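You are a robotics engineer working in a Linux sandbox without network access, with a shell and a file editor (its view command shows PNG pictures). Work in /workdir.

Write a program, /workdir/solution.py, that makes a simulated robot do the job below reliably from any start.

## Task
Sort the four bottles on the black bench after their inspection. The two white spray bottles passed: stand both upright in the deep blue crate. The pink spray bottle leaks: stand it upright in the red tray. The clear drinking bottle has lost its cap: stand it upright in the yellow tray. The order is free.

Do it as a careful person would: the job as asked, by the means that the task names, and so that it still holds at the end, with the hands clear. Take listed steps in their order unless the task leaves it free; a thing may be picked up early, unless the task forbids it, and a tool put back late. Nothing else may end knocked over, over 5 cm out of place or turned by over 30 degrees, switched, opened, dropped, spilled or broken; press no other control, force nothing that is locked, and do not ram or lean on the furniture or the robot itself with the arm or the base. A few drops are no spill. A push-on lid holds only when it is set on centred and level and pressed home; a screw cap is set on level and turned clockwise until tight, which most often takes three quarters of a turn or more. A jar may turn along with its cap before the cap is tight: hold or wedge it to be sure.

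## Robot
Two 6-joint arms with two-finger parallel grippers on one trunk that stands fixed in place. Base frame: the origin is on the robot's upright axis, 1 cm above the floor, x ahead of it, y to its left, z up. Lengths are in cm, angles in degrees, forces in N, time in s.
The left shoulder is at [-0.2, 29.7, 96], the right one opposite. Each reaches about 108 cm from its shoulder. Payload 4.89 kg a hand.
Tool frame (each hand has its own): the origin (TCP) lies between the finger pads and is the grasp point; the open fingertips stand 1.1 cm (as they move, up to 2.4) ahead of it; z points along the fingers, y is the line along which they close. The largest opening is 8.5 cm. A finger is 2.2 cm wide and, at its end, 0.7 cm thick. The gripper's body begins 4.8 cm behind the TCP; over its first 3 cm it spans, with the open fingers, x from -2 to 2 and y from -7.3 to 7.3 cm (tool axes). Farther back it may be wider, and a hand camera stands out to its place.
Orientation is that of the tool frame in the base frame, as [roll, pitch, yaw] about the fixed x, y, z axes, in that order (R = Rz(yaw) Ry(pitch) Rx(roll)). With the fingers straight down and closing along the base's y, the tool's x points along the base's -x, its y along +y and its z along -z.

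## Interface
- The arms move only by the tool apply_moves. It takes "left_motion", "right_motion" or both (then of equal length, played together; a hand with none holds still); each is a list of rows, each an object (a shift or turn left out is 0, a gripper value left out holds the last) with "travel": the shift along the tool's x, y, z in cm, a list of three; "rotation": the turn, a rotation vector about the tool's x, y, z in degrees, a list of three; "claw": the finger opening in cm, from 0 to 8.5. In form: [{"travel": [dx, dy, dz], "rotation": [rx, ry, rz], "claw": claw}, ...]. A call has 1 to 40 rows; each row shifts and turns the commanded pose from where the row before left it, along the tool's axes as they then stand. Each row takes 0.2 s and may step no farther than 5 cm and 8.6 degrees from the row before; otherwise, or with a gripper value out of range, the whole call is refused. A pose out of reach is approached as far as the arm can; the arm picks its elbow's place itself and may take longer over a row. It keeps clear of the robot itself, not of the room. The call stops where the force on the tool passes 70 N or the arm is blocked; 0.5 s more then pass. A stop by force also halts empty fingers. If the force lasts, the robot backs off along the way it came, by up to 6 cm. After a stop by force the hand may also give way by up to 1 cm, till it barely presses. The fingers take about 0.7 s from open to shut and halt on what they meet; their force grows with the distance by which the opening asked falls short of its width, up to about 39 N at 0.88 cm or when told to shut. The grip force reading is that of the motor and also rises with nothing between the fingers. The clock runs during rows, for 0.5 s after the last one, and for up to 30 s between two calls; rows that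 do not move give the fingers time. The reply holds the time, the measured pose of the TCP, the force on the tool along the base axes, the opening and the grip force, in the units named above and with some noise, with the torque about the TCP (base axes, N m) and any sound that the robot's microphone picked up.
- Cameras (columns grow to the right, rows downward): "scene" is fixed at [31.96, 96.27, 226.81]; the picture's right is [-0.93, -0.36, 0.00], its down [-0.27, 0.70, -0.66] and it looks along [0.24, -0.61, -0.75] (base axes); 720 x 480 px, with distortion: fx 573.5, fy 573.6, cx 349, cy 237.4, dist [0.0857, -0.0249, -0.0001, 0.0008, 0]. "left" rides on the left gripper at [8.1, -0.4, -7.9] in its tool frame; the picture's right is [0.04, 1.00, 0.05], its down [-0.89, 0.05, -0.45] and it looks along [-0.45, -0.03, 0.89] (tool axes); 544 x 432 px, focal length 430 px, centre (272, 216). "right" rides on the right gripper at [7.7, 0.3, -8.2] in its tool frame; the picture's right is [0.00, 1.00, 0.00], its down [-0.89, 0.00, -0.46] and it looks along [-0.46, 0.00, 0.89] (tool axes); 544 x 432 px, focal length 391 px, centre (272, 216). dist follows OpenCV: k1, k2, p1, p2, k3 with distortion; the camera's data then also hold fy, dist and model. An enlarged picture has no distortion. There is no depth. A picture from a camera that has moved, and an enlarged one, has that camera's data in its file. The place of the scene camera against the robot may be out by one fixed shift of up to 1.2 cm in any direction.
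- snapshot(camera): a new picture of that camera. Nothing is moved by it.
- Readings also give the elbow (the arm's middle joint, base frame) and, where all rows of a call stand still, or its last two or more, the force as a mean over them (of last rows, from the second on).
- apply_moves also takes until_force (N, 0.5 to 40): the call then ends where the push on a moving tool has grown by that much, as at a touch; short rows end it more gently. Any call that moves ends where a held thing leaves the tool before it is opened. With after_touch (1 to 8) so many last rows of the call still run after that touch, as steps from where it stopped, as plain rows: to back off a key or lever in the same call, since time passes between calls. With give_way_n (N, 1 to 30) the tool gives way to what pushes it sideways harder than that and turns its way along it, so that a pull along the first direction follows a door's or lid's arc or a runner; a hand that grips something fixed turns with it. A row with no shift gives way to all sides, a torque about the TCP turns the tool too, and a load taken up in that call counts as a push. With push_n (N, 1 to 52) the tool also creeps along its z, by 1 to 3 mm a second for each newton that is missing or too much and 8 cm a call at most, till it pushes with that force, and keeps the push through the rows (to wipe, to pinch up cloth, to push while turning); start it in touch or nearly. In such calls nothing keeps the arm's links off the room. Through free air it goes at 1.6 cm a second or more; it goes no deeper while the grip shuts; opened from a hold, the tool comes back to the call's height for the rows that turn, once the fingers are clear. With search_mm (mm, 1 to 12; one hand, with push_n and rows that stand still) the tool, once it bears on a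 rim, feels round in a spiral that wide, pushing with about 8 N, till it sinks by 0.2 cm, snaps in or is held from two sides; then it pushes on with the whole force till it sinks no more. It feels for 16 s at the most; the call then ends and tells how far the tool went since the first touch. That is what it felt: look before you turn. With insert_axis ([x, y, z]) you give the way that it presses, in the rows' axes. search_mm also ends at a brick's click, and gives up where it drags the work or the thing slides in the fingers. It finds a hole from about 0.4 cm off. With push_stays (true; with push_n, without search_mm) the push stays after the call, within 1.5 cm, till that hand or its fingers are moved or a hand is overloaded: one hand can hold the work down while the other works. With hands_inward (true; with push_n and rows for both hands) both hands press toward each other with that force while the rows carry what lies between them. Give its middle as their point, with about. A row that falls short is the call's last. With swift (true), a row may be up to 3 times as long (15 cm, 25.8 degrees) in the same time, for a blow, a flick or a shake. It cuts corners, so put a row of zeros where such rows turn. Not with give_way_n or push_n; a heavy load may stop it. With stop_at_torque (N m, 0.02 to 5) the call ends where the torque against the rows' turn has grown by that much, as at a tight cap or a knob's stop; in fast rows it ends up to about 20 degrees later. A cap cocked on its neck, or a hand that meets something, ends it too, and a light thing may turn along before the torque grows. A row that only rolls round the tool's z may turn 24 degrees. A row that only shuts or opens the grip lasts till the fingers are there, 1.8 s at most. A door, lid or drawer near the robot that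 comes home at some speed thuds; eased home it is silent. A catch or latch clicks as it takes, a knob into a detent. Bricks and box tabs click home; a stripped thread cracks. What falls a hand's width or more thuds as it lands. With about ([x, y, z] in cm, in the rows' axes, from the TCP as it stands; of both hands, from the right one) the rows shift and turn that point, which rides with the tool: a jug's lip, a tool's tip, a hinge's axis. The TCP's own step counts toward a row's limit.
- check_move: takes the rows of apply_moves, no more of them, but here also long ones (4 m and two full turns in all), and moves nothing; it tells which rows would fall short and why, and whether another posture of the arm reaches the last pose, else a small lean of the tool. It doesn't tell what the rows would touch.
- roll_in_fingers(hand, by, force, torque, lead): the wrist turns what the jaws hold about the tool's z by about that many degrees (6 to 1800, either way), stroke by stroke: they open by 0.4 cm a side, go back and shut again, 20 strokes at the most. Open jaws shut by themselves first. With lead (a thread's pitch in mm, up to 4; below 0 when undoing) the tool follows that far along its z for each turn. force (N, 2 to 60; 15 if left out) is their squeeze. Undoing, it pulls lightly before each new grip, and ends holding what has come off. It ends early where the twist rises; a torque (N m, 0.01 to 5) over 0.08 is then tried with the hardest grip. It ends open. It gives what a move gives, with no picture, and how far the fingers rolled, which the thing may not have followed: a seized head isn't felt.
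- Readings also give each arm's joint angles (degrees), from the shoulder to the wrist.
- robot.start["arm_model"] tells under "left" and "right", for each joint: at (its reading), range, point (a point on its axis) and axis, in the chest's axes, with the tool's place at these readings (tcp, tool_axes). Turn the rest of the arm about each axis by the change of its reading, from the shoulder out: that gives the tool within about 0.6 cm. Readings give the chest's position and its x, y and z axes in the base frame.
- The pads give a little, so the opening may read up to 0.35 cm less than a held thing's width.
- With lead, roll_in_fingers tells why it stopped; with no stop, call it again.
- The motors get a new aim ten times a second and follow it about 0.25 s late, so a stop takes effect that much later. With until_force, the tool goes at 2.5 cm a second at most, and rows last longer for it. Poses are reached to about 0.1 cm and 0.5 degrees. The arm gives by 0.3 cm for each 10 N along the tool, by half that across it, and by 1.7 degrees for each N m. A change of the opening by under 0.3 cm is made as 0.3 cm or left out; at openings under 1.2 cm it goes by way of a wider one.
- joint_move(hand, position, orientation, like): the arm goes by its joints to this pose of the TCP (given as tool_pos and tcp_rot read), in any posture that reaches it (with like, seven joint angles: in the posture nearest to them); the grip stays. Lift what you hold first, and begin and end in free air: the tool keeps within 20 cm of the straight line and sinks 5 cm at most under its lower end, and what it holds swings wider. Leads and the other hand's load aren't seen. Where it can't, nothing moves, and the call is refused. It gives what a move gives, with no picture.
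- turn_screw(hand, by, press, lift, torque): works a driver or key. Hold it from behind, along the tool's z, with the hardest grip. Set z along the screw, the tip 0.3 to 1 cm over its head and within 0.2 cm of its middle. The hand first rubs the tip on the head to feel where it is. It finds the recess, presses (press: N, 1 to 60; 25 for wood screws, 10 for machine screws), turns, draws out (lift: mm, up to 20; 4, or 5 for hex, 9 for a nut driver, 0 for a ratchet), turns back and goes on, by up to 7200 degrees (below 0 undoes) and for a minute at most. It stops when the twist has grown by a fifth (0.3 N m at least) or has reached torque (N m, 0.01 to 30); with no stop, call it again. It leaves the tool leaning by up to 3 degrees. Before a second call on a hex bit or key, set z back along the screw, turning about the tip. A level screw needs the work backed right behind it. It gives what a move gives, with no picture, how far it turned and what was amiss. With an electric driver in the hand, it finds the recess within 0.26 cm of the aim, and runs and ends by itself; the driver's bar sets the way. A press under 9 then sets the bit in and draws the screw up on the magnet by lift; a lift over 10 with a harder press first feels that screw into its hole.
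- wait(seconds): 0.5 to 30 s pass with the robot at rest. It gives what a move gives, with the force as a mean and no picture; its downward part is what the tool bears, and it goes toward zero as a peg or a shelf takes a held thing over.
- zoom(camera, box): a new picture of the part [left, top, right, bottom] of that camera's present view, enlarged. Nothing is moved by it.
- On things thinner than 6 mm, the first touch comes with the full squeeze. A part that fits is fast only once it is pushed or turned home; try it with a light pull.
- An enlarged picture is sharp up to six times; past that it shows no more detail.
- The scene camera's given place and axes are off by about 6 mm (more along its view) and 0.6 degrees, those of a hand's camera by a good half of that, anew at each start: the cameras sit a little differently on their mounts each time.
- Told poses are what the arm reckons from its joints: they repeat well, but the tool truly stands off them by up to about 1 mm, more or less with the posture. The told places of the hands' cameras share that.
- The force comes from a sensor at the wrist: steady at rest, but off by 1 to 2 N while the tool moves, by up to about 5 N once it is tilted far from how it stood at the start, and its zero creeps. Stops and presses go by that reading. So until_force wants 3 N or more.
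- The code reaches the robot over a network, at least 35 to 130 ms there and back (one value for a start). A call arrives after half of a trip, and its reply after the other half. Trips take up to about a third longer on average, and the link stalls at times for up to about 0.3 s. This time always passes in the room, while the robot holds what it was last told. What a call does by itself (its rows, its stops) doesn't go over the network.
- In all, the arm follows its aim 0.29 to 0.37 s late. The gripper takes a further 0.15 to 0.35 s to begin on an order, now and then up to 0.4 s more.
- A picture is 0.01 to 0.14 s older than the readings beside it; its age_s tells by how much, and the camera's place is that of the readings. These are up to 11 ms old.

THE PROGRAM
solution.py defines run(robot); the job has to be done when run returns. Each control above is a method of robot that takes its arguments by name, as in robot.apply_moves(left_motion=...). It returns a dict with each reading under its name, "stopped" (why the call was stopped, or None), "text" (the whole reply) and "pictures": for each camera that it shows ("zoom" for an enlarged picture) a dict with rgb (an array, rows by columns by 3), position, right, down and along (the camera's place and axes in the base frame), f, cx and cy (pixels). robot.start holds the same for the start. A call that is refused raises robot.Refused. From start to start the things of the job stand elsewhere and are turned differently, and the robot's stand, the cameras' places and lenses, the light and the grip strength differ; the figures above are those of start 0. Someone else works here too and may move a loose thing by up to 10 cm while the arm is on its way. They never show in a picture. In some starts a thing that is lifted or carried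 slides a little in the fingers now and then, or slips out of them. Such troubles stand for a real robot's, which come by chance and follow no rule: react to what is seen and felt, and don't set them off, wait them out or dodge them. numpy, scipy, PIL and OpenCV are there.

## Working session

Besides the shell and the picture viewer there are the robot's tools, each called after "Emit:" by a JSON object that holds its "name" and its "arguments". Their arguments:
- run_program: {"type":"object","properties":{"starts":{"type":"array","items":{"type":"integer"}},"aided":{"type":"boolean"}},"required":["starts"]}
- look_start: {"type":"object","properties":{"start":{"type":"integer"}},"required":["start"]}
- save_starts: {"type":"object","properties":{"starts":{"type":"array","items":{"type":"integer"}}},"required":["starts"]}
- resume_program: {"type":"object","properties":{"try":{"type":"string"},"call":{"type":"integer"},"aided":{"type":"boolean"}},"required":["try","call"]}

Start 0 reads:
clock: 0.0
left_tool_pos: [37.16, 11.17, 138.58]
left_tcp_rot: [180.0, 0.0, 179.9]
left_wrist_force: [0.0, 0.0, 0.0]
left_torque: [0.0, 0.0, 0.0]
left_finger_gap: 8.53
left_grip_force: 0.0
left_joint angles: [26.9, 1.3, 0.0, 50.4, 51.7, 90.0, 26.8]
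left_elbow: [6.61, 40.9, 138.51]
right_tool_pos: [34.49, -17.77, 138.56]
right_tcp_rot: [180.0, 0.0, -180.0]
right_wrist_force: [0.0, 0.0, 0.0]
right_torque: [0.0, 0.0, 0.0]
right_finger_gap: 8.53
right_grip_force: 0.1
right_joint angles: [19.4, -7.5, 0.0, 58.6, 51.1, 90.0, 19.4]
right_elbow: [0.5, -43.2, 138.1]
chest position: [-0.02, -0.0, 96.02]
chest axes: [[1.0, -0.0002, 0.0], [0.0002, 1.0, 0.0], [0.0, 0.0, 1.0]]
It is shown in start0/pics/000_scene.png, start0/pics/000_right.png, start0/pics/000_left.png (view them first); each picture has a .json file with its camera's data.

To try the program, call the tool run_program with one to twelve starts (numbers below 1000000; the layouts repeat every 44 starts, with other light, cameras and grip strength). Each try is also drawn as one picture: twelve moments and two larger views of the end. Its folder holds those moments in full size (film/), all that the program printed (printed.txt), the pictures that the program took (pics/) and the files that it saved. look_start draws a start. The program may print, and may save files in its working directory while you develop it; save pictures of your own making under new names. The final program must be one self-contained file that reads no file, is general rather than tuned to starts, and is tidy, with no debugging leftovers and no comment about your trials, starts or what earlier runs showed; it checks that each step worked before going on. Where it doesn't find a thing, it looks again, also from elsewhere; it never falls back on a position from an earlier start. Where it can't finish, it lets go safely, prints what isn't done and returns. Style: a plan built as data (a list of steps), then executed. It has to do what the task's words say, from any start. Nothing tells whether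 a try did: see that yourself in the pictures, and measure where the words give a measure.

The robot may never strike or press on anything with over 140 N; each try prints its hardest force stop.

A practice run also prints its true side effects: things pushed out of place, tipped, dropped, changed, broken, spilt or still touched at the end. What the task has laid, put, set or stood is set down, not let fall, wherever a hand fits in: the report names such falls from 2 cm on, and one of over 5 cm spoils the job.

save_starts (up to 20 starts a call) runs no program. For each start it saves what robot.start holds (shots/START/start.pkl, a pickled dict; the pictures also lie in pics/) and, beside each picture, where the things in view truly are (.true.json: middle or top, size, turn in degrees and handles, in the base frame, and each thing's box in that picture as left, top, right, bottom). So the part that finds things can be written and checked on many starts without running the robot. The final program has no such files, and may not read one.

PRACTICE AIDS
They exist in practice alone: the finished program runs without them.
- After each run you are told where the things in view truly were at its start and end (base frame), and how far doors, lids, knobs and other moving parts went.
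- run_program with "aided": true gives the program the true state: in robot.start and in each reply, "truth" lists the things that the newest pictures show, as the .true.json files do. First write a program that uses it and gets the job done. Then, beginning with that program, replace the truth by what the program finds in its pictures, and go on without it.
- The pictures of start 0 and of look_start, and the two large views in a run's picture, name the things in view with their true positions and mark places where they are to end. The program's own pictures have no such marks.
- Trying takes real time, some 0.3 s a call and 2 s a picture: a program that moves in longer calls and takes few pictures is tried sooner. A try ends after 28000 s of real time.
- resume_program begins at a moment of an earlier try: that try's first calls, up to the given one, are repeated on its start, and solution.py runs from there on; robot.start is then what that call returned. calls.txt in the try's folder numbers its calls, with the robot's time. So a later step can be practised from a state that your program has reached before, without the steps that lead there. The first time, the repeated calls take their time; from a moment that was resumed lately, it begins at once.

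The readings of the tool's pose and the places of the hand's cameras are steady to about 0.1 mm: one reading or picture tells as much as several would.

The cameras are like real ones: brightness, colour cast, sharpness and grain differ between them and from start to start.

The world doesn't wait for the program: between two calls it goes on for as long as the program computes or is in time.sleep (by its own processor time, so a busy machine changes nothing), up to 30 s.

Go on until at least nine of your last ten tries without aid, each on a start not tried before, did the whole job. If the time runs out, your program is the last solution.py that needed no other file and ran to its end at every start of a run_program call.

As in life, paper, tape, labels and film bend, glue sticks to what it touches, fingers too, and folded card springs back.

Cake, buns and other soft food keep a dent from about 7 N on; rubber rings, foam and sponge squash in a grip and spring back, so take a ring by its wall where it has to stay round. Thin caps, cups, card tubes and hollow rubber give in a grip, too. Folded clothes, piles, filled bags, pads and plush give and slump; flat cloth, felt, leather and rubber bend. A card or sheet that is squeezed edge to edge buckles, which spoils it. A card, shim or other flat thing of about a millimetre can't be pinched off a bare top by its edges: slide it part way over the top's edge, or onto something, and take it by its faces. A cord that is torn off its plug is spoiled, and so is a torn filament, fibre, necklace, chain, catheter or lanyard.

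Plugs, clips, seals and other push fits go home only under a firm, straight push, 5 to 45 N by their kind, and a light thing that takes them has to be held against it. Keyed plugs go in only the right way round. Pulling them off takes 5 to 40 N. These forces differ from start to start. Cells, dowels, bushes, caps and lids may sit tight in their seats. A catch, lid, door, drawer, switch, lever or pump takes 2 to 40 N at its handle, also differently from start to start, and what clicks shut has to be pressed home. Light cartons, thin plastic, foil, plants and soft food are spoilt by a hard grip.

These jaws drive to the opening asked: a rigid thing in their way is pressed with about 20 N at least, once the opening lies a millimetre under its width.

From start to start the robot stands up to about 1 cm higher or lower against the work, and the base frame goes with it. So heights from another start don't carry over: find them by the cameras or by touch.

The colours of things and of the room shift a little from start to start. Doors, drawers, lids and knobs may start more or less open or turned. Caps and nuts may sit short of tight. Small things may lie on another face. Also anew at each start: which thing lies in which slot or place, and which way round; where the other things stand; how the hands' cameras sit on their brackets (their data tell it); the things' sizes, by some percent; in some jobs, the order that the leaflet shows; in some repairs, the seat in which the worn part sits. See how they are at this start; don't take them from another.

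```bash
cd /workdir; ls -laR . | head -50; cat start0/pics/*.json; nproc; python3 -V; pip list 2>/dev/null
```

```text
.:
total 16
drwxr-xr-x  4 agent agent 4096 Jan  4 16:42 .
drwxr-xr-x 22 root  root  4096 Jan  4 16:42 ..
drwxr-xr-x  2 agent agent 4096 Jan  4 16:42 pics
drwxr-xr-x  3 agent agent 4096 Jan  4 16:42 start0

./pics:
total 8
drwxr-xr-x 2 agent agent 4096 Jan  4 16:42 .
drwxr-xr-x 4 agent agent 4096 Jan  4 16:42 ..

./start0:
total 12
drwxr-xr-x 3 agent agent 4096 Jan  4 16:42 .
drwxr-xr-x 4 agent agent 4096 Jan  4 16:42 ..
drwxr-xr-x 2 agent agent 4096 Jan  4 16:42 pics

./start0/pics:
total 1104
drwxr-xr-x 2 agent agent   4096 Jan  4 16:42 .
drwxr-xr-x 3 agent agent   4096 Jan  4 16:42 ..
-rw-r--r-- 1 agent agent    197 Jan  1  1970 000_left.json
-rw-r--r-- 1 agent agent 341923 Jan  1  1970 000_left.png
-rw-r--r-- 1 agent agent    195 Jan  1  1970 000_right.json
-rw-r--r-- 1 agent agent 254225 Jan  1  1970 000_right.png
-rw-r--r-- 1 agent agent    275 Jan  1  1970 000_scene.json
-rw-r--r-- 1 agent agent 506756 Jan  1  1970 000_scene.png
{"position": [29.04, 10.73, 146.39], "right": [-0.0352, 0.9982, -0.0484], "down": [0.8909, 0.0532, 0.4511], "along": [0.4528, -0.0272, -0.8912], "f": 429.8, "cx": 272.0, "cy": 216.0, "age_s": 0.04}{"position": [26.79, -17.36, 146.8], "right": [0.0033, 1.0, -0.0003], "down": [0.8873, -0.0028, 0.4614], "along": [0.4614, -0.0017, -0.8873], "f": 391.4, "cx": 272.0, "cy": 216.0, "age_s": 0.033}{"position": [31.96, 96.27, 226.81], "right": [-0.9316, -0.3636, 0.0], "down": [-0.2739, 0.7019, -0.6575], "along": [0.239, -0.6125, -0.7534], "f": 573.5, "cx": 349.0, "cy": 237.4, "fy": 573.6, "dist": [0.0857, -0.0249, -0.0001, 0.0008, 0], "model": "radial", "age_s": 0.041}2
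Python 3.13.15
```

View /workdir/start0/pics/000_scene.png

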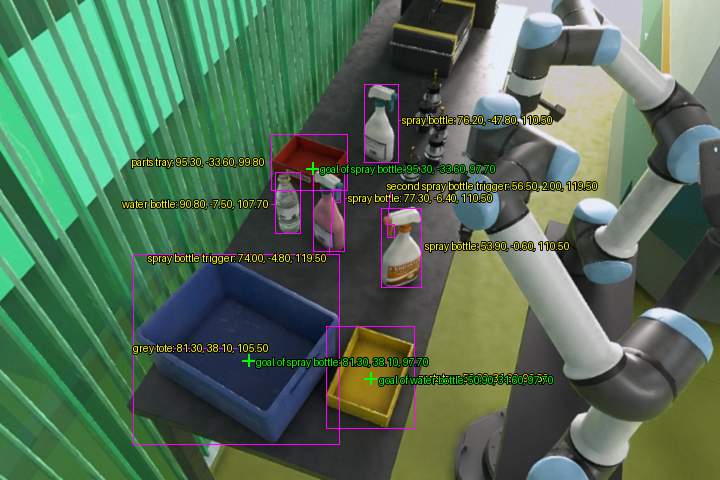

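View /workdir/start0/pics/000_right.png

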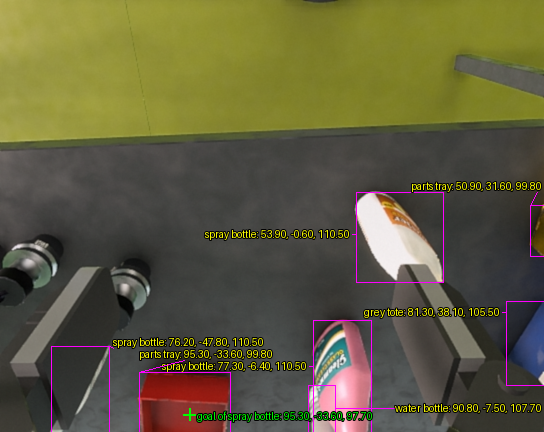

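View /workdir/start0/pics/000_left.png

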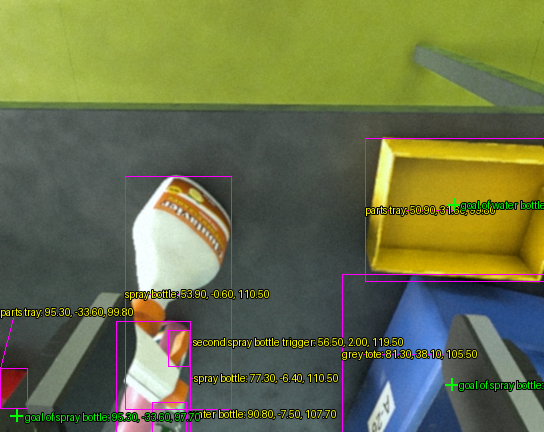

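Emit:
{"name": "save_starts", "arguments": {"starts": [0,1,2,3,4,5,6,7,8,9,10,11,12,13,14,15,16,17,18,19]}}

```text
shots/0: start.pkl, pics/000_scene.true.json, pics/000_right.true.json, pics/000_left.true.json
shots/1: start.pkl, pics/000_scene.true.json, pics/000_right.true.json, pics/000_left.true.json
shots/2: start.pkl, pics/000_scene.true.json, pics/000_right.true.json, pics/000_left.true.json
shots/3: start.pkl, pics/000_scene.true.json, pics/000_right.true.json, pics/000_left.true.json
shots/4: start.pkl, pics/000_scene.true.json, pics/000_right.true.json, pics/000_left.true.json
shots/5: start.pkl, pics/000_scene.true.json, pics/000_right.true.json, pics/000_left.true.json
shots/6: start.pkl, pics/000_scene.true.json, pics/000_right.true.json, pics/000_left.true.json
shots/7: start.pkl, pics/000_scene.true.json, pics/000_right.true.json, pics/000_left.true.json
shots/8: start.pkl, pics/000_scene.true.json, pics/000_right.true.json, pics/000_left.true.json
shots/9: start.pkl, pics/000_scene.true.json, pics/000_right.true.json, pics/000_left.true.json
shots/10: start.pkl, pics/000_scene.true.json, pics/000_right.true.json, pics/000_left.true.json
shots/11: start.pkl, pics/000_scene.true.json, pics/000_right.true.json, pics/000_left.true.json
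shots/12: start.pkl, pics/000_scene.true.json, pics/000_right.true.json, pics/000_left.true.json
shots/13: start.pkl, pics/000_scene.true.json, pics/000_right.true.json, pics/000_left.true.json
shots/14: start.pkl, pics/000_scene.true.json, pics/000_right.true.json, pics/000_left.true.json
shots/15: start.pkl, pics/000_scene.true.json, pics/000_right.true.json, pics/000_left.true.json
shots/16: start.pkl, pics/000_scene.true.json, pics/000_right.true.json, pics/000_left.true.json
shots/17: start.pkl, pics/000_scene.true.json, pics/000_right.true.json, pics/000_left.true.json
shots/18: start.pkl, pics/000_scene.true.json, pics/000_right.true.json, pics/000_left.true.json
shots/19: start.pkl, pics/000_scene.true.json, pics/000_right.true.json, pics/000_left.true.json
```

```bash
cd /workdir; ls shots/0 shots/0/pics; cat shots/0/pics/000_scene.true.json; echo; python3 -c "
import pickle
d=pickle.load(open('shots/0/start.pkl','rb'))
for k,v in d.items():
    if k=='pictures':
        for c,p in v.items(): print(c,{a:(b if a!='rgb' else b.shape) for a,b in p.items()})
    else: print(k,':',v)
import cv2,scipy,numpy;print(cv2.__version__,scipy.__version__,numpy.__version__)
"; python3 -c "help('modules')" 2>/dev/null | head -100; which gcc g++ cc; free -g
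```

```text
shots/0:
pics
start.pkl

shots/0/pics:
000_left.json
000_left.png
000_left.true.json
000_right.json
000_right.png
000_right.true.json
000_scene.json
000_scene.png
000_scene.true.json
{"time_s": 0.0, "things": [{"name": "spray bottle", "centre": [77.3, -6.4, 110.5], "size": [11.1, 5.8, 27.0], "yaw": -26.0, "tilt": 0, "foot_top_z": [97.0, 124.0], "box": [313, 169, 344, 251]}, {"name": "parts tray", "centre": [95.3, -33.6, 99.8], "size": [20.0, 15.0, 5.5], "yaw": 173.0, "tilt": 0, "foot_top_z": [97.0, 102.5], "box": [271, 134, 347, 190]}, {"name": "spray bottle", "centre": [53.9, -0.6, 110.5], "size": [11.1, 5.8, 27.0], "yaw": -136.0, "tilt": 0, "foot_top_z": [97.0, 124.0], "box": [381, 208, 421, 287]}, {"name": "grey tote", "centre": [81.3, 38.1, 105.5], "size": [38.3, 28.8, 17.0], "yaw": -11.0, "tilt": 0, "foot_top_z": [97.0, 114.0], "box": [133, 254, 339, 444]}, {"name": "spray bottle", "centre": [76.2, -47.8, 110.5], "size": [11.1, 5.8, 27.0], "yaw": -17.0, "tilt": 0, "foot_top_z": [97.0, 124.0], "box": [364, 84, 398, 162]}, {"name": "water bottle", "centre": [90.8, -7.5, 107.7], "size": [6.4, 6.4, 21.3], "yaw": 56.0, "tilt": 0, "foot_top_z": [97.0, 118.3], "box": [275, 172, 300, 233]}, {"name": "parts tray", "centre": [50.9, 31.6, 99.8], "size": [20.0, 15.0, 5.5], "yaw": 90.0, "tilt": 0, "foot_top_z": [97.0, 102.5], "box": [326, 326, 414, 428]}, {"name": "second spray bottle trigger", "centre": [56.5, 2.0, 119.5], "handles": [[57.0, 2.4, 119.0]], "moves": "turns", "axis": [-0.7, 0.72, 0.0], "pivot": [56.2, 1.7, 121.8], "now": -0.0, "shut_open": [0.0, 20.0], "box": [387, 224, 394, 237]}, {"name": "spray bottle trigger", "centre": [74.0, -4.8, 119.5], "handles": [[73.3, -4.5, 119.0]], "moves": "turns", "axis": [-0.43, -0.9, 0.0], "pivot": [74.3, -5.0, 121.8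], "now": -0.0, "shut_open": [0.0, 20.0], "box": [333, 189, 340, 202]}]}
stopped : None
text : clock: 0.0
left_tool_pos: [37.16, 11.17, 138.58]
left_tcp_rot: [180.0, 0.0, 179.9]
left_wrist_force: [0.0, 0.0, 0.0]
left_torque: [0.0, 0.0, 0.0]
left_finger_gap: 8.53
left_grip_force: 0.0
left_joint angles: [26.9, 1.3, 0.0, 50.4, 51.7, 90.0, 26.8]
left_elbow: [6.61, 40.9, 138.51]
right_tool_pos: [34.49, -17.77, 138.56]
right_tcp_rot: [180.0, 0.0, -180.0]
right_wrist_force: [0.0, 0.0, 0.0]
right_torque: [0.0, 0.0, 0.0]
right_finger_gap: 8.53
right_grip_force: 0.1
right_joint angles: [19.4, -7.5, 0.0, 58.6, 51.1, 90.0, 19.4]
right_elbow: [0.5, -43.2, 138.1]
chest position: [-0.02, -0.0, 96.02]
chest axes: [[1.0, -0.0002, 0.0], [0.0002, 1.0, 0.0], [0.0, 0.0, 1.0]]
clock : 0.0
left_tool_pos : [37.16, 11.17, 138.58]
left_tcp_rot : [180.0, 0.0, 179.9]
left_wrist_force : [0.0, 0.0, 0.0]
left_torque : [0.0, 0.0, 0.0]
left_finger_gap : 8.53
left_grip_force : 0.0
left_joint angles : [26.9, 1.3, 0.0, 50.4, 51.7, 90.0, 26.8]
left_elbow : [6.61, 40.9, 138.51]
right_tool_pos : [34.49, -17.77, 138.56]
right_tcp_rot : [180.0, 0.0, -180.0]
right_wrist_force : [0.0, 0.0, 0.0]
right_torque : [0.0, 0.0, 0.0]
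right_finger_gap : 8.53
right_grip_force : 0.1
right_joint angles : [19.4, -7.5, 0.0, 58.6, 51.1, 90.0, 19.4]
right_elbow : [0.5, -43.2, 138.1]
chest position : [-0.02, -0.0, 96.02]
chest axes : [[1.0, -0.0002, 0.0], [0.0002, 1.0, 0.0], [0.0, 0.0, 1.0]]
scene {'position': array([ 31.96,  96.27, 226.81]), 'right': array([-0.9316, -0.3636,  0.    ]), 'down': array([-0.2739,  0.7019, -0.6575]), 'along': array([ 0.239 , -0.6125, -0.7534]), 'f': 573.5, 'cx': 349.0, 'cy': 237.4, 'fy': 573.6, 'dist': array([ 0.0857, -0.0249, -0.0001,  0.0008,  0.    ]), 'model': 'radial', 'age_s': 0.041, 'rgb': (480, 720, 3)}
right {'position': array([ 26.79, -17.36, 146.8 ]), 'right': array([ 3.3e-03,  1.0e+00, -3.0e-04]), 'down': array([ 0.8873, -0.0028,  0.4614]), 'along': array([ 0.4614, -0.0017, -0.8873]), 'f': 391.4, 'cx': 272.0, 'cy': 216.0, 'age_s': 0.033, 'rgb': (432, 544, 3)}
left {'position': array([ 29.04,  10.73, 146.39]), 'right': array([-0.0352,  0.9982, -0.0484]), 'down': array([0.8909, 0.0532, 0.4511]), 'along': array([ 0.4528, -0.0272, -0.8912]), 'f': 429.8, 'cx': 272.0, 'cy': 216.0, 'age_s': 0.04, 'rgb': (432, 544, 3)}
arm_model : {'left': {'at': [26.89, 1.3, 0.0, 50.4, 51.73, 90.01, 26.82], 'range': [[-170.0, 170.0], [-95.0, 112.0], [0.0, 0.0], [2.0, 164.0], [-66.0, 273.0], [-170.0, 170.0], [-175.0, 175.0]], 'point': [[6.0, 42.0, 0.0], [-0.24, 29.69, 0.0], [-0.24, 29.69, 0.0], [6.54, 40.94, 42.49], [33.98, 27.02, 66.78], [28.24, 15.7, 66.78], [37.16, 11.17, 56.79]], 'axis': [[0.0, 0.0, -1.0], [0.4523, 0.8919, 0.0], [0.0, 0.0, 0.0], [0.4523, 0.8919, 0.0], [-0.4523, -0.8919, 0.0], [0.8919, -0.4523, 0.0005], [-0.0005, 0.0, 1.0]], 'slides': [False, False, False, False, False, False, False], 'tcp': [37.17, 11.17, 42.58], 'tool_axes': [[-1.0, 0.0012, -0.0005], [0.0012, 1.0, 0.0],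 [0.0005, 0.0, -1.0]]}, 'right': {'at': [19.42, -7.5, 0.0, 58.56, 51.07, 90.02, 19.43], 'range': [[-170.0, 170.0], [-95.0, 112.0], [0.0, 0.0], [2.0, 164.0], [-66.0, 273.0], [-170.0, 170.0], [-175.0, 175.0]], 'point': [[6.0, -42.0, 0.0], [1.41, -28.99, 0.0], [1.41, -28.99, 0.0], [0.53, -43.19, 42.14], [29.29, -33.05, 66.78], [25.06, -21.07, 66.78], [34.5, -17.75, 56.78]], 'axis': [[0.0, 0.0, 1.0], [-0.3325, 0.9431, 0.0], [0.0, 0.0, 0.0], [-0.3325, 0.9431, 0.0], [0.3325, -0.9431, 0.0], [-0.9431, -0.3325, -0.0003], [0.0004, -0.0002, -1.0]], 'slides': [False, False, False, False, False, False, False], 'tcp': [34.5, -17.75, 42.57], 'tool_axes': [[-1.0, 0.0003, -0.0004], [0.0003, 1.0, -0.0002], [0.0004, -0.0002, -1.0]]}}
4.12.0 1.16.1 2.3.5

Please wait a moment while I gather a list of all available modules...

OpenGL              _stat               fcntl               readline
PIL                 _statistics         filecmp             reprlib
__future__          _string             fileinput           resource
__hello__           _strptime           fnmatch             rlcompleter
__phello__          _struct             fractions           robot_link
_abc                _suggestions        fsspec              runpy
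_aix_support        _symtable           ftplib              sched
_android_support    _sysconfig          functools           scipy
_apple_support      _sysconfigdata__linux_x86_64-linux-gnu gc                  secrets
_ast                _testbuffer         genericpath         select
_asyncio            _testcapi           getopt              selectors
_bisect             _testclinic         getpass             shelve
_blake2             _testclinic_limited gettext             shlex
_bz2                _testexternalinspection glfw                shutil
_codecs             _testimportmultiple glob                signal
_codecs_cn          _testinternalcapi   graphlib            site
_codecs_hk          _testlimitedcapi    grp                 smtplib
_codecs_iso2022     _testmultiphase     gzip                socket
_codecs_jp          _testsinglephase    hashlib             socketserver
_codecs_kr          _thread             heapq               sqlite3
_codecs_tw          _threading_local    hmac                sre_compile
_collections        _tokenize           html                sre_constants
_collections_abc    _tracemalloc        http                sre_parse
_colorize           _typing             idlelib             ssl
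_compat_pickle      _uuid               imaplib             stat
_compression        _warnings           importlib           statistics
_contextvars        _weakref            importlib_resources string
_csv                _weakrefset         inspect             stringprep
_ctypes             _xxtestfuzz         io                  struct
_ctypes_test        _zoneinfo           ipaddress           subprocess
_curses             abc                 itertools           symtable
_curses_panel       absl                json                sys
_datetime           antigravity         keyword             sysconfig
_dbm                argparse            linecache           syslog
_decimal            array               locale              tabnanny
_elementtree        ast                 logging             tarfile
_functools          asyncio             lzma                tempfile
_gdbm               atexit              mailbox             termios
_hashlib            base64              marshal             test
_heapq              bdb                 math                textwrap
_imp                binascii            mimetypes           this
_interpchannels     bisect              mmap                threading
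_interpqueues       builtins            modulefinder        time
_interpreters       bz2                 mujoco              timeit
_io                 cProfile            multiprocessing     tkinter
_ios_support        calendar            netrc               token
_json               cmath               ntpath              tokenize
_locale             cmd                 nturl2path          tomllib
_lsprof             code                numbers             trace
_lzma               codecs              numpy               traceback
_markupbase         codeop              opcode              tracemalloc
_md5                collections         operator            tty
_multibytecodec     colorsys            optparse            turtle
_multiprocessing    compileall          os                  turtledemo
_opcode             concurrent          pathlib             types
_opcode_metadata    configparser        pdb                 typing
_operator           contextlib          pickle              typing_extensions
_osx_support        contextvars         pickletools         unicodedata
_pickle             copy                pkgutil             unittest
_posixshmem         copyreg             platform            urllib
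_posixsubprocess    csv                 plistlib            uuid
_py_abc             ctypes              poplib              venv
_pydatetime         curses              posix               warnings
_pydecimal          cv2                 posixpath           wave
_pyio               dataclasses         pprint              weakref
_pylong             datetime            profile             webbrowser
_pyrepl             dbm                 pstats              wsgiref
_queue              decimal             pty                 xml
_random             difflib             pwd                 xmlrpc
_sha1               dis                 py_compile          xxlimited
_sha2               doctest             pyclbr              xxlimited_35
_sha3               email               pydoc               xxsubtype
_signal             encodings           pydoc_data          zipapp
_sitebuiltins       ensurepip           pyexpat             zipfile
_socket             enum                queue               zipimport
_sqlite3            errno               quopri              zipp
_sre                etils               random              zlib
_ssl                faulthandler        re                  zoneinfo

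Enter any module name to get more help.  Or, type "modules spam" to search
for modules whose name or summary contain the string "spam".

               total        used        free      shared  buff/cache   available
Mem:               3           0           3           0           0           3
Swap:              0           0           0which: no gcc in (/usr/local/sbin:/usr/local/bin:/usr/sbin:/usr/bin:/sbin:/bin)
which: no g++ in (/usr/local/sbin:/usr/local/bin:/usr/sbin:/usr/bin:/sbin:/bin)
which: no cc in (/usr/local/sbin:/usr/local/bin:/usr/sbin:/usr/bin:/sbin:/bin)
```

```bash
cd /workdir; mkdir -p dev; cat > dev/summ.py <<'E'
import pickle,json,sys,glob,os,numpy as np
for s in sorted(int(x) for x in os.listdir('shots')):
    d=pickle.load(open(f'shots/{s}/start.pkl','rb'))
    seen={}
    for c in ['scene','left','right']:
        for t in json.load(open(f'shots/{s}/pics/000_{c}.true.json'))['things']:
            seen[(t['name'],tuple(t['centre']))]=t
    p=d['pictures']['scene']
    print(s,'cam',p['position'],p['along'].round(2),p['f'],'L',d['left_tool_pos'],'R',d['right_tool_pos'],d['chest position'], d['pictures']['left']['f'],d['pictures']['right']['f'])
    print('   ',' | '.join(f"{t['name'][:5]} {t['centre'][0]:.0f},{t['centre'][1]:.0f} y{t['yaw']:.0f} {t['size']} z{t['foot_top_z'][0]}" for t in seen.values() if 'size' in t))
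E
python3 dev/summ.py
python3 - <<'E'
import pickle,numpy as np,cv2
for k in range(0,18,6):
    ims=[]
    for s in range(k,k+6):
        d=pickle.load(open(f'/workdir/shots/{s}/start.pkl','rb'))
        im=d['pictures']['scene']['rgb'][:,:,::-1].copy()
        cv2.putText(im,str(s),(10,30),0,1,(0,0,255),2);ims.append(im)
    cv2.imwrite(f'/workdir/dev/m{k}.png',np.vstack([np.hstack(ims[i:i+2]) for i in (0,2,4)]))
E
```

```text
0 cam [ 31.96  96.27 226.81] [ 0.24 -0.61 -0.75] 573.5 L [37.16, 11.17, 138.58] R [34.49, -17.77, 138.56] [-0.02, -0.0, 96.02] 429.8 391.4
    spray 77,-6 y-26 [11.1, 5.8, 27.0] z97.0 | parts 95,-34 y173 [20.0, 15.0, 5.5] z97.0 | spray 54,-1 y-136 [11.1, 5.8, 27.0] z97.0 | grey  81,38 y-11 [38.3, 28.8, 17.0] z97.0 | spray 76,-48 y-17 [11.1, 5.8, 27.0] z97.0 | water 91,-8 y56 [6.4, 6.4, 21.3] z97.0 | parts 51,32 y90 [20.0, 15.0, 5.5] z97.0
1 cam [ 60.14  77.14 215.28] [-0.01 -0.53 -0.85] 468.6 L [35.09, 16.6, 142.01] R [34.47, -17.8, 145.77] [0.01, 0.0, 96.0] 441.4 451.9
    spray 64,-7 y49 [11.1, 5.8, 27.0] z98.7 | parts 48,24 y-87 [20.0, 15.0, 5.5] z98.7 | spray 44,-18 y-157 [11.1, 5.8, 27.0] z98.7 | grey  82,44 y174 [37.2, 27.9, 18.7] z98.7 | spray 74,-30 y-58 [11.1, 5.8, 27.0] z98.7 | water 97,6 y168 [6.4, 6.4, 21.3] z98.7 | parts 90,-26 y82 [20.0, 15.0, 5.5] z98.7
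2 cam [ 50.72  69.04 180.41] [ 0.14 -0.76 -0.63] 474.8 L [38.29, 6.46, 140.03] R [33.48, -19.49, 140.05] [0.01, -0.0, 95.99] 374.2 415.6
    spray 73,-29 y-104 [11.1, 5.8, 27.0] z98.4 | parts 76,-48 y166 [20.0, 15.0, 5.5] z98.4 | spray 62,-31 y99 [11.1, 5.8, 27.0] z98.4 | grey  86,22 y4 [38.7, 29.0, 17.0] z98.4 | spray 92,-8 y32 [11.1, 5.8, 27.0] z98.4 | water 103,-22 y-146 [6.4, 6.4, 21.3] z98.4 | parts 51,-2 y-51 [20.0, 15.0, 5.5] z98.4
3 cam [ 55.6   84.24 195.98] [ 0.13 -0.68 -0.72] 469.9 L [36.87, 12.1, 139.69] R [33.28, -19.84, 143.09] [0.0, 0.0, 96.01] 374.0 396.6
    spray 75,-8 y9 [11.1, 5.8, 27.0] z98.1 | parts 64,13 y154 [20.0, 15.0, 5.5] z98.1 | spray 44,-11 y-78 [11.1, 5.8, 27.0] z98.1 | grey  88,34 y169 [41.0, 30.8, 17.1] z98.1 | spray 47,-23 y-41 [11.1, 5.8, 27.0] z98.1 | water 92,-2 y144 [6.4, 6.4, 21.3] z98.1 | parts 82,-42 y69 [20.0, 15.0, 5.5] z98.1
4 cam [ 28.6   12.7  219.43] [ 0.37 -0.09 -0.92] 530.3 L [34.77, 17.11, 139.32] R [35.81, -14.82, 143.61] [0.0, -0.01, 96.0] 381.4 374.0
    spray 82,-42 y-132 [11.1, 5.8, 27.0] z97.5 | parts 94,-19 y30 [20.0, 15.0, 5.5] z97.5 | spray 74,-2 y15 [11.1, 5.8, 27.0] z97.5 | grey  80,37 y-3 [39.6, 29.7, 17.2] z97.5 | spray 52,-12 y107 [11.1, 5.8, 27.0] z97.5 | water 94,3 y-128 [6.4, 6.4, 21.3] z97.5 | parts 68,11 y16 [20.0, 15.0, 5.5] z97.5
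5 cam [ 91.29 -87.23 181.54] [-0.26  0.74 -0.62] 394.0 L [37.2, 11.21, 141.42] R [34.16, -18.22, 141.38] [-0.01, 0.01, 96.0] 450.4 405.5
    spray 76,-3 y-122 [11.1, 5.8, 27.0] z97.7 | parts 90,-34 y82 [20.0, 15.0, 5.5] z97.7 | spray 64,-13 y94 [11.1, 5.8, 27.0] z97.7 | grey  75,38 y11 [37.4, 28.0, 19.1] z97.7 | spray 54,-19 y57 [11.1, 5.8, 27.0] z97.7 | water 95,7 y105 [6.4, 6.4, 21.3] z97.7 | parts 61,10 y-4 [20.0, 15.0, 5.5] z97.7
6 cam [ 48.63  89.99 176.34] [ 0.1  -0.78 -0.62] 513.0 L [36.69, 12.51, 140.92] R [34.36, -18.0, 140.91] [0.0, -0.02, 95.99] 421.5 438.0
    spray 44,-15 y30 [11.1, 5.8, 27.0] z97.3 | parts 92,-10 y-148 [20.0, 15.0, 5.5] z97.3 | spray 62,-36 y83 [11.1, 5.8, 27.0] z97.3 | grey  76,38 y-4 [39.2, 29.4, 19.0] z97.3 | spray 73,-3 y52 [11.1, 5.8, 27.0] z97.3 | water 95,9 y119 [6.4, 6.4, 21.3] z97.3 | parts 57,15 y-3 [20.0, 15.0, 5.5] z97.3 | tool  47,-35 y-139 [6.2, 6.2, 15.3] z97.3
7 cam [-42.78 103.62 213.99] [ 0.64 -0.44 -0.63] 663.7 L [29.24, 37.36, 143.74] R [51.29, -28.24, 122.97] [-0.01, 0.01, 95.99] 386.5 375.4
    spray 79,44 y140 [11.1, 5.8, 27.0] z98.4 | parts 105,52 y-151 [20.0, 15.0, 5.5] z98.4 | spray 83,9 y-93 [11.1, 5.8, 27.0] z98.4 | grey  48,68 y56 [39.2, 29.4, 17.7] z98.4 | spray 68,25 y20 [11.1, 5.8, 27.0] z98.4 | water 87,70 y-101 [6.4, 6.4, 21.3] z98.4 | parts 61,40 y-142 [20.0, 15.0, 5.5] z98.4
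8 cam [ 87.84  30.77 232.53] [-0.2  -0.31 -0.93] 562.2 L [38.7, 2.8, 140.64] R [32.95, -20.52, 140.65] [0.01, 0.01, 96.0] 416.5 423.5
    spray 64,-47 y151 [11.1, 5.8, 27.0] z98.6 | parts 90,-51 y-46 [20.0, 15.0, 5.5] z98.6 | spray 49,-38 y128 [11.1, 5.8, 27.0] z98.6 | grey  74,33 y10 [39.2, 29.4, 17.5] z98.6 | spray 73,-1 y-18 [11.1, 5.8, 27.0] z98.6 | water 65,-15 y130 [6.4, 6.4, 21.3] z98.6 | parts 56,1 y-8 [20.0, 15.0, 5.5] z98.6
9 cam [ 44.05  85.18 185.98] [ 0.22 -0.71 -0.67] 463.9 L [37.88, 8.59, 141.18] R [34.02, -18.63, 145.13] [0.01, 0.01, 96.01] 412.4 378.0
    spray 47,-27 y137 [11.1, 5.8, 27.0] z98.2 | parts 64,6 y104 [20.0, 15.0, 5.5] z98.2 | spray 80,8 y125 [11.1, 5.8, 27.0] z98.2 | grey  77,36 y-4 [43.0, 32.2, 18.4] z98.2 | spray 53,-19 y-161 [11.1, 5.8, 27.0] z98.2 | water 97,-2 y-113 [6.4, 6.4, 21.3] z98.2 | parts 72,-40 y90 [20.0, 15.0, 5.5] z98.2
10 cam [ 97.16  83.22 210.41] [-0.3  -0.5  -0.82] 419.1 L [35.23, 16.21, 141.27] R [37.64, -9.36, 141.22] [-0.0, 0.03, 95.98] 425.6 399.0
    spray 63,-39 y-138 [11.1, 5.8, 27.0] z98.0 | parts 71,-13 y128 [20.0, 15.0, 5.5] z98.0 | spray 69,11 y-163 [11.1, 5.8, 27.0] z98.0 | grey  89,58 y152 [39.6, 29.7, 18.7] z98.0 | spray 50,-17 y17 [11.1, 5.8, 27.0] z98.0 | water 96,2 y112 [6.4, 6.4, 21.3] z98.0 | parts 49,44 y166 [20.0, 15.0, 5.5] z98.0 | tool  46,-30 y-114 [6.2, 6.2, 15.3] z98.0
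11 cam [ 26.22 -87.42 178.59] [ 0.39  0.76 -0.52] 511.0 L [37.87, 8.5, 138.98] R [33.9, -18.85, 139.04] [0.01, 0.0, 96.0] 384.3 417.6
    spray 46,-20 y168 [11.1, 5.8, 27.0] z97.7 | parts 52,-2 y-81 [20.0, 15.0, 5.5] z97.7 | spray 78,-20 y100 [11.1, 5.8, 27.0] z97.7 | grey  85,38 y-8 [38.6, 29.0, 16.7] z97.7 | spray 52,-39 y-64 [11.1, 5.8, 27.0] z97.7 | water 89,6 y80 [6.4, 6.4, 21.3] z97.7 | parts 80,-40 y145 [20.0, 15.0, 5.5] z97.7
12 cam [  -9.77 -146.41  231.25] [ 0.48  0.68 -0.56] 650.6 L [38.68, 3.19, 140.42] R [33.87, -33.24, 140.45] [0.01, -0.0, 96.01] 378.9 412.0
    spray 71,-15 y-164 [11.1, 5.8, 27.0] z98.0 | parts 96,-54 y-99 [20.0, 15.0, 5.5] z98.0 | spray 59,-41 y-89 [11.1, 5.8, 27.0] z98.0 | grey  86,34 y-88 [40.9, 30.6, 17.8] z98.0 | spray 50,-50 y7 [11.1, 5.8, 27.0] z98.0 | water 83,-4 y-86 [6.4, 6.4, 21.3] z98.0 | parts 54,-16 y-91 [20.0, 15.0, 5.5] z98.0
13 cam [  2.55 113.83 213.76] [ 0.38 -0.43 -0.82] 415.9 L [27.77, 38.47, 143.35] R [51.35, -28.26, 122.93] [0.01, -0.01, 96.02] 443.1 394.7
    spray 46,36 y-67 [11.1, 5.8, 27.0] z97.1 | parts 40,54 y58 [20.0, 15.0, 5.5] z97.1 | spray 81,38 y27 [11.1, 5.8, 27.0] z97.1 | grey  43,96 y123 [42.0, 31.5, 17.5] z97.1 | spray 63,39 y-109 [11.1, 5.8, 27.0] z97.1 | water 76,82 y72 [6.4, 6.4, 21.3] z97.1 | parts 98,30 y25 [20.0, 15.0, 5.5] z97.1
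14 cam [ 87.25 107.65 206.57] [-0.21 -0.68 -0.71] 541.3 L [36.79, 12.36, 141.02] R [34.83, -17.2, 140.99] [-0.0, 0.0, 96.01] 367.8 365.1
    spray 66,4 y-139 [11.1, 5.8, 27.0] z97.8 | parts 99,-38 y-34 [20.0, 15.0, 5.5] z97.8 | spray 50,-6 y51 [11.1, 5.8, 27.0] z97.8 | grey  62,55 y64 [39.9, 29.9, 18.7] z97.8 | spray 75,-20 y-21 [11.1, 5.8, 27.0] z97.8 | water 96,-4 y-131 [6.4, 6.4, 21.3] z97.8 | parts 54,20 y19 [20.0, 15.0, 5.5] z97.8 | tool  52,-34 y-118 [6.2, 6.2, 15.3] z97.8
15 cam [ 75.62  79.34 203.86] [-0.07 -0.66 -0.75] 408.8 L [38.58, 4.35, 141.2] R [30.7, -23.75, 141.22] [0.02, 0.02, 95.99] 441.3 401.0
    spray 48,-29 y-174 [11.1, 5.8, 27.0] z97.7 | parts 79,-64 y-113 [20.0, 15.0, 5.5] z97.7 | spray 70,-28 y159 [11.1, 5.8, 27.0] z97.7 | grey  81,35 y30 [37.3, 28.0, 18.9] z97.7 | spray 63,-45 y-13 [11.1, 5.8, 27.0] z97.7 | water 95,8 y-17 [6.4, 6.4, 21.3] z97.7 | parts 57,-0 y-14 [20.0, 15.0, 5.5] z97.7
16 cam [ 78.75  83.77 222.86] [-0.08 -0.5  -0.86] 397.0 L [36.02, 14.49, 141.58] R [34.11, -18.51, 145.7] [-0.0, 0.0, 96.0] 428.6 388.8
    spray 65,-46 y-140 [11.1, 5.8, 27.0] z97.8 | parts 92,-39 y51 [20.0, 15.0, 5.5] z97.8 | spray 46,-20 y-111 [11.1, 5.8, 27.0] z97.8 | grey  83,52 y117 [38.1, 28.6, 19.2] z97.8 | spray 63,-13 y-64 [11.1, 5.8, 27.0] z97.8 | water 90,6 y28 [6.4, 6.4, 21.3] z97.8 | parts 67,9 y-121 [20.0, 15.0, 5.5] z97.8
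17 cam [ 64.5   71.06 189.42] [ 0.02 -0.65 -0.76] 445.7 L [37.37, 10.48, 140.85] R [32.97, -20.57, 140.79] [0.0, 0.0, 95.99] 428.5 417.4
    spray 55,-13 y-109 [11.1, 5.8, 27.0] z99.0 | parts 96,-23 y-100 [20.0, 15.0, 5.5] z99.0 | spray 69,-46 y94 [11.1, 5.8, 27.0] z99.0 | grey  91,28 y-176 [42.6, 32.0, 17.3] z99.0 | spray 70,3 y-159 [11.1, 5.8, 27.0] z99.0 | water 68,-10 y96 [6.4, 6.4, 21.3] z99.0 | parts 53,8 y-6 [20.0, 15.0, 5.5] z99.0
18 cam [100.06  66.19 213.69] [-0.38 -0.49 -0.78] 615.0 L [36.48, 13.36, 140.25] R [34.9, -16.97, 140.22] [0.0, 0.0, 95.98] 398.0 407.3
    spray 62,-22 y54 [11.1, 5.8, 27.0] z97.1 | parts 84,-34 y96 [20.0, 15.0, 5.5] z97.1 | spray 77,-6 y-30 [11.1, 5.8, 27.0] z97.1 | grey  64,41 y-159 [39.3, 29.5, 18.5] z97.1 | spray 43,-18 y14 [11.1, 5.8, 27.0] z97.1 | water 98,10 y17 [6.4, 6.4, 21.3] z97.1 | parts 51,2 y107 [20.0, 15.0, 5.5] z97.1
19 cam [ 76.69 124.03 208.75] [-0.12 -0.78 -0.62] 657.1 L [34.57, 17.67, 139.38] R [34.3, -18.12, 143.19] [0.02, -0.02, 96.0] 370.4 393.4
    spray 45,-29 y-72 [11.1, 5.8, 27.0] z97.1 | parts 78,-42 y-25 [20.0, 15.0, 5.5] z97.1 | spray 78,-5 y33 [11.1, 5.8, 27.0] z97.1 | grey  68,40 y-10 [43.0, 32.3, 17.6] z97.1 | spray 73,14 y-13 [11.1, 5.8, 27.0] z97.1 | water 88,13 y137 [6.4, 6.4, 21.3] z97.1 | parts 53,14 y8 [20.0, 15.0, 5.5] z97.1
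```

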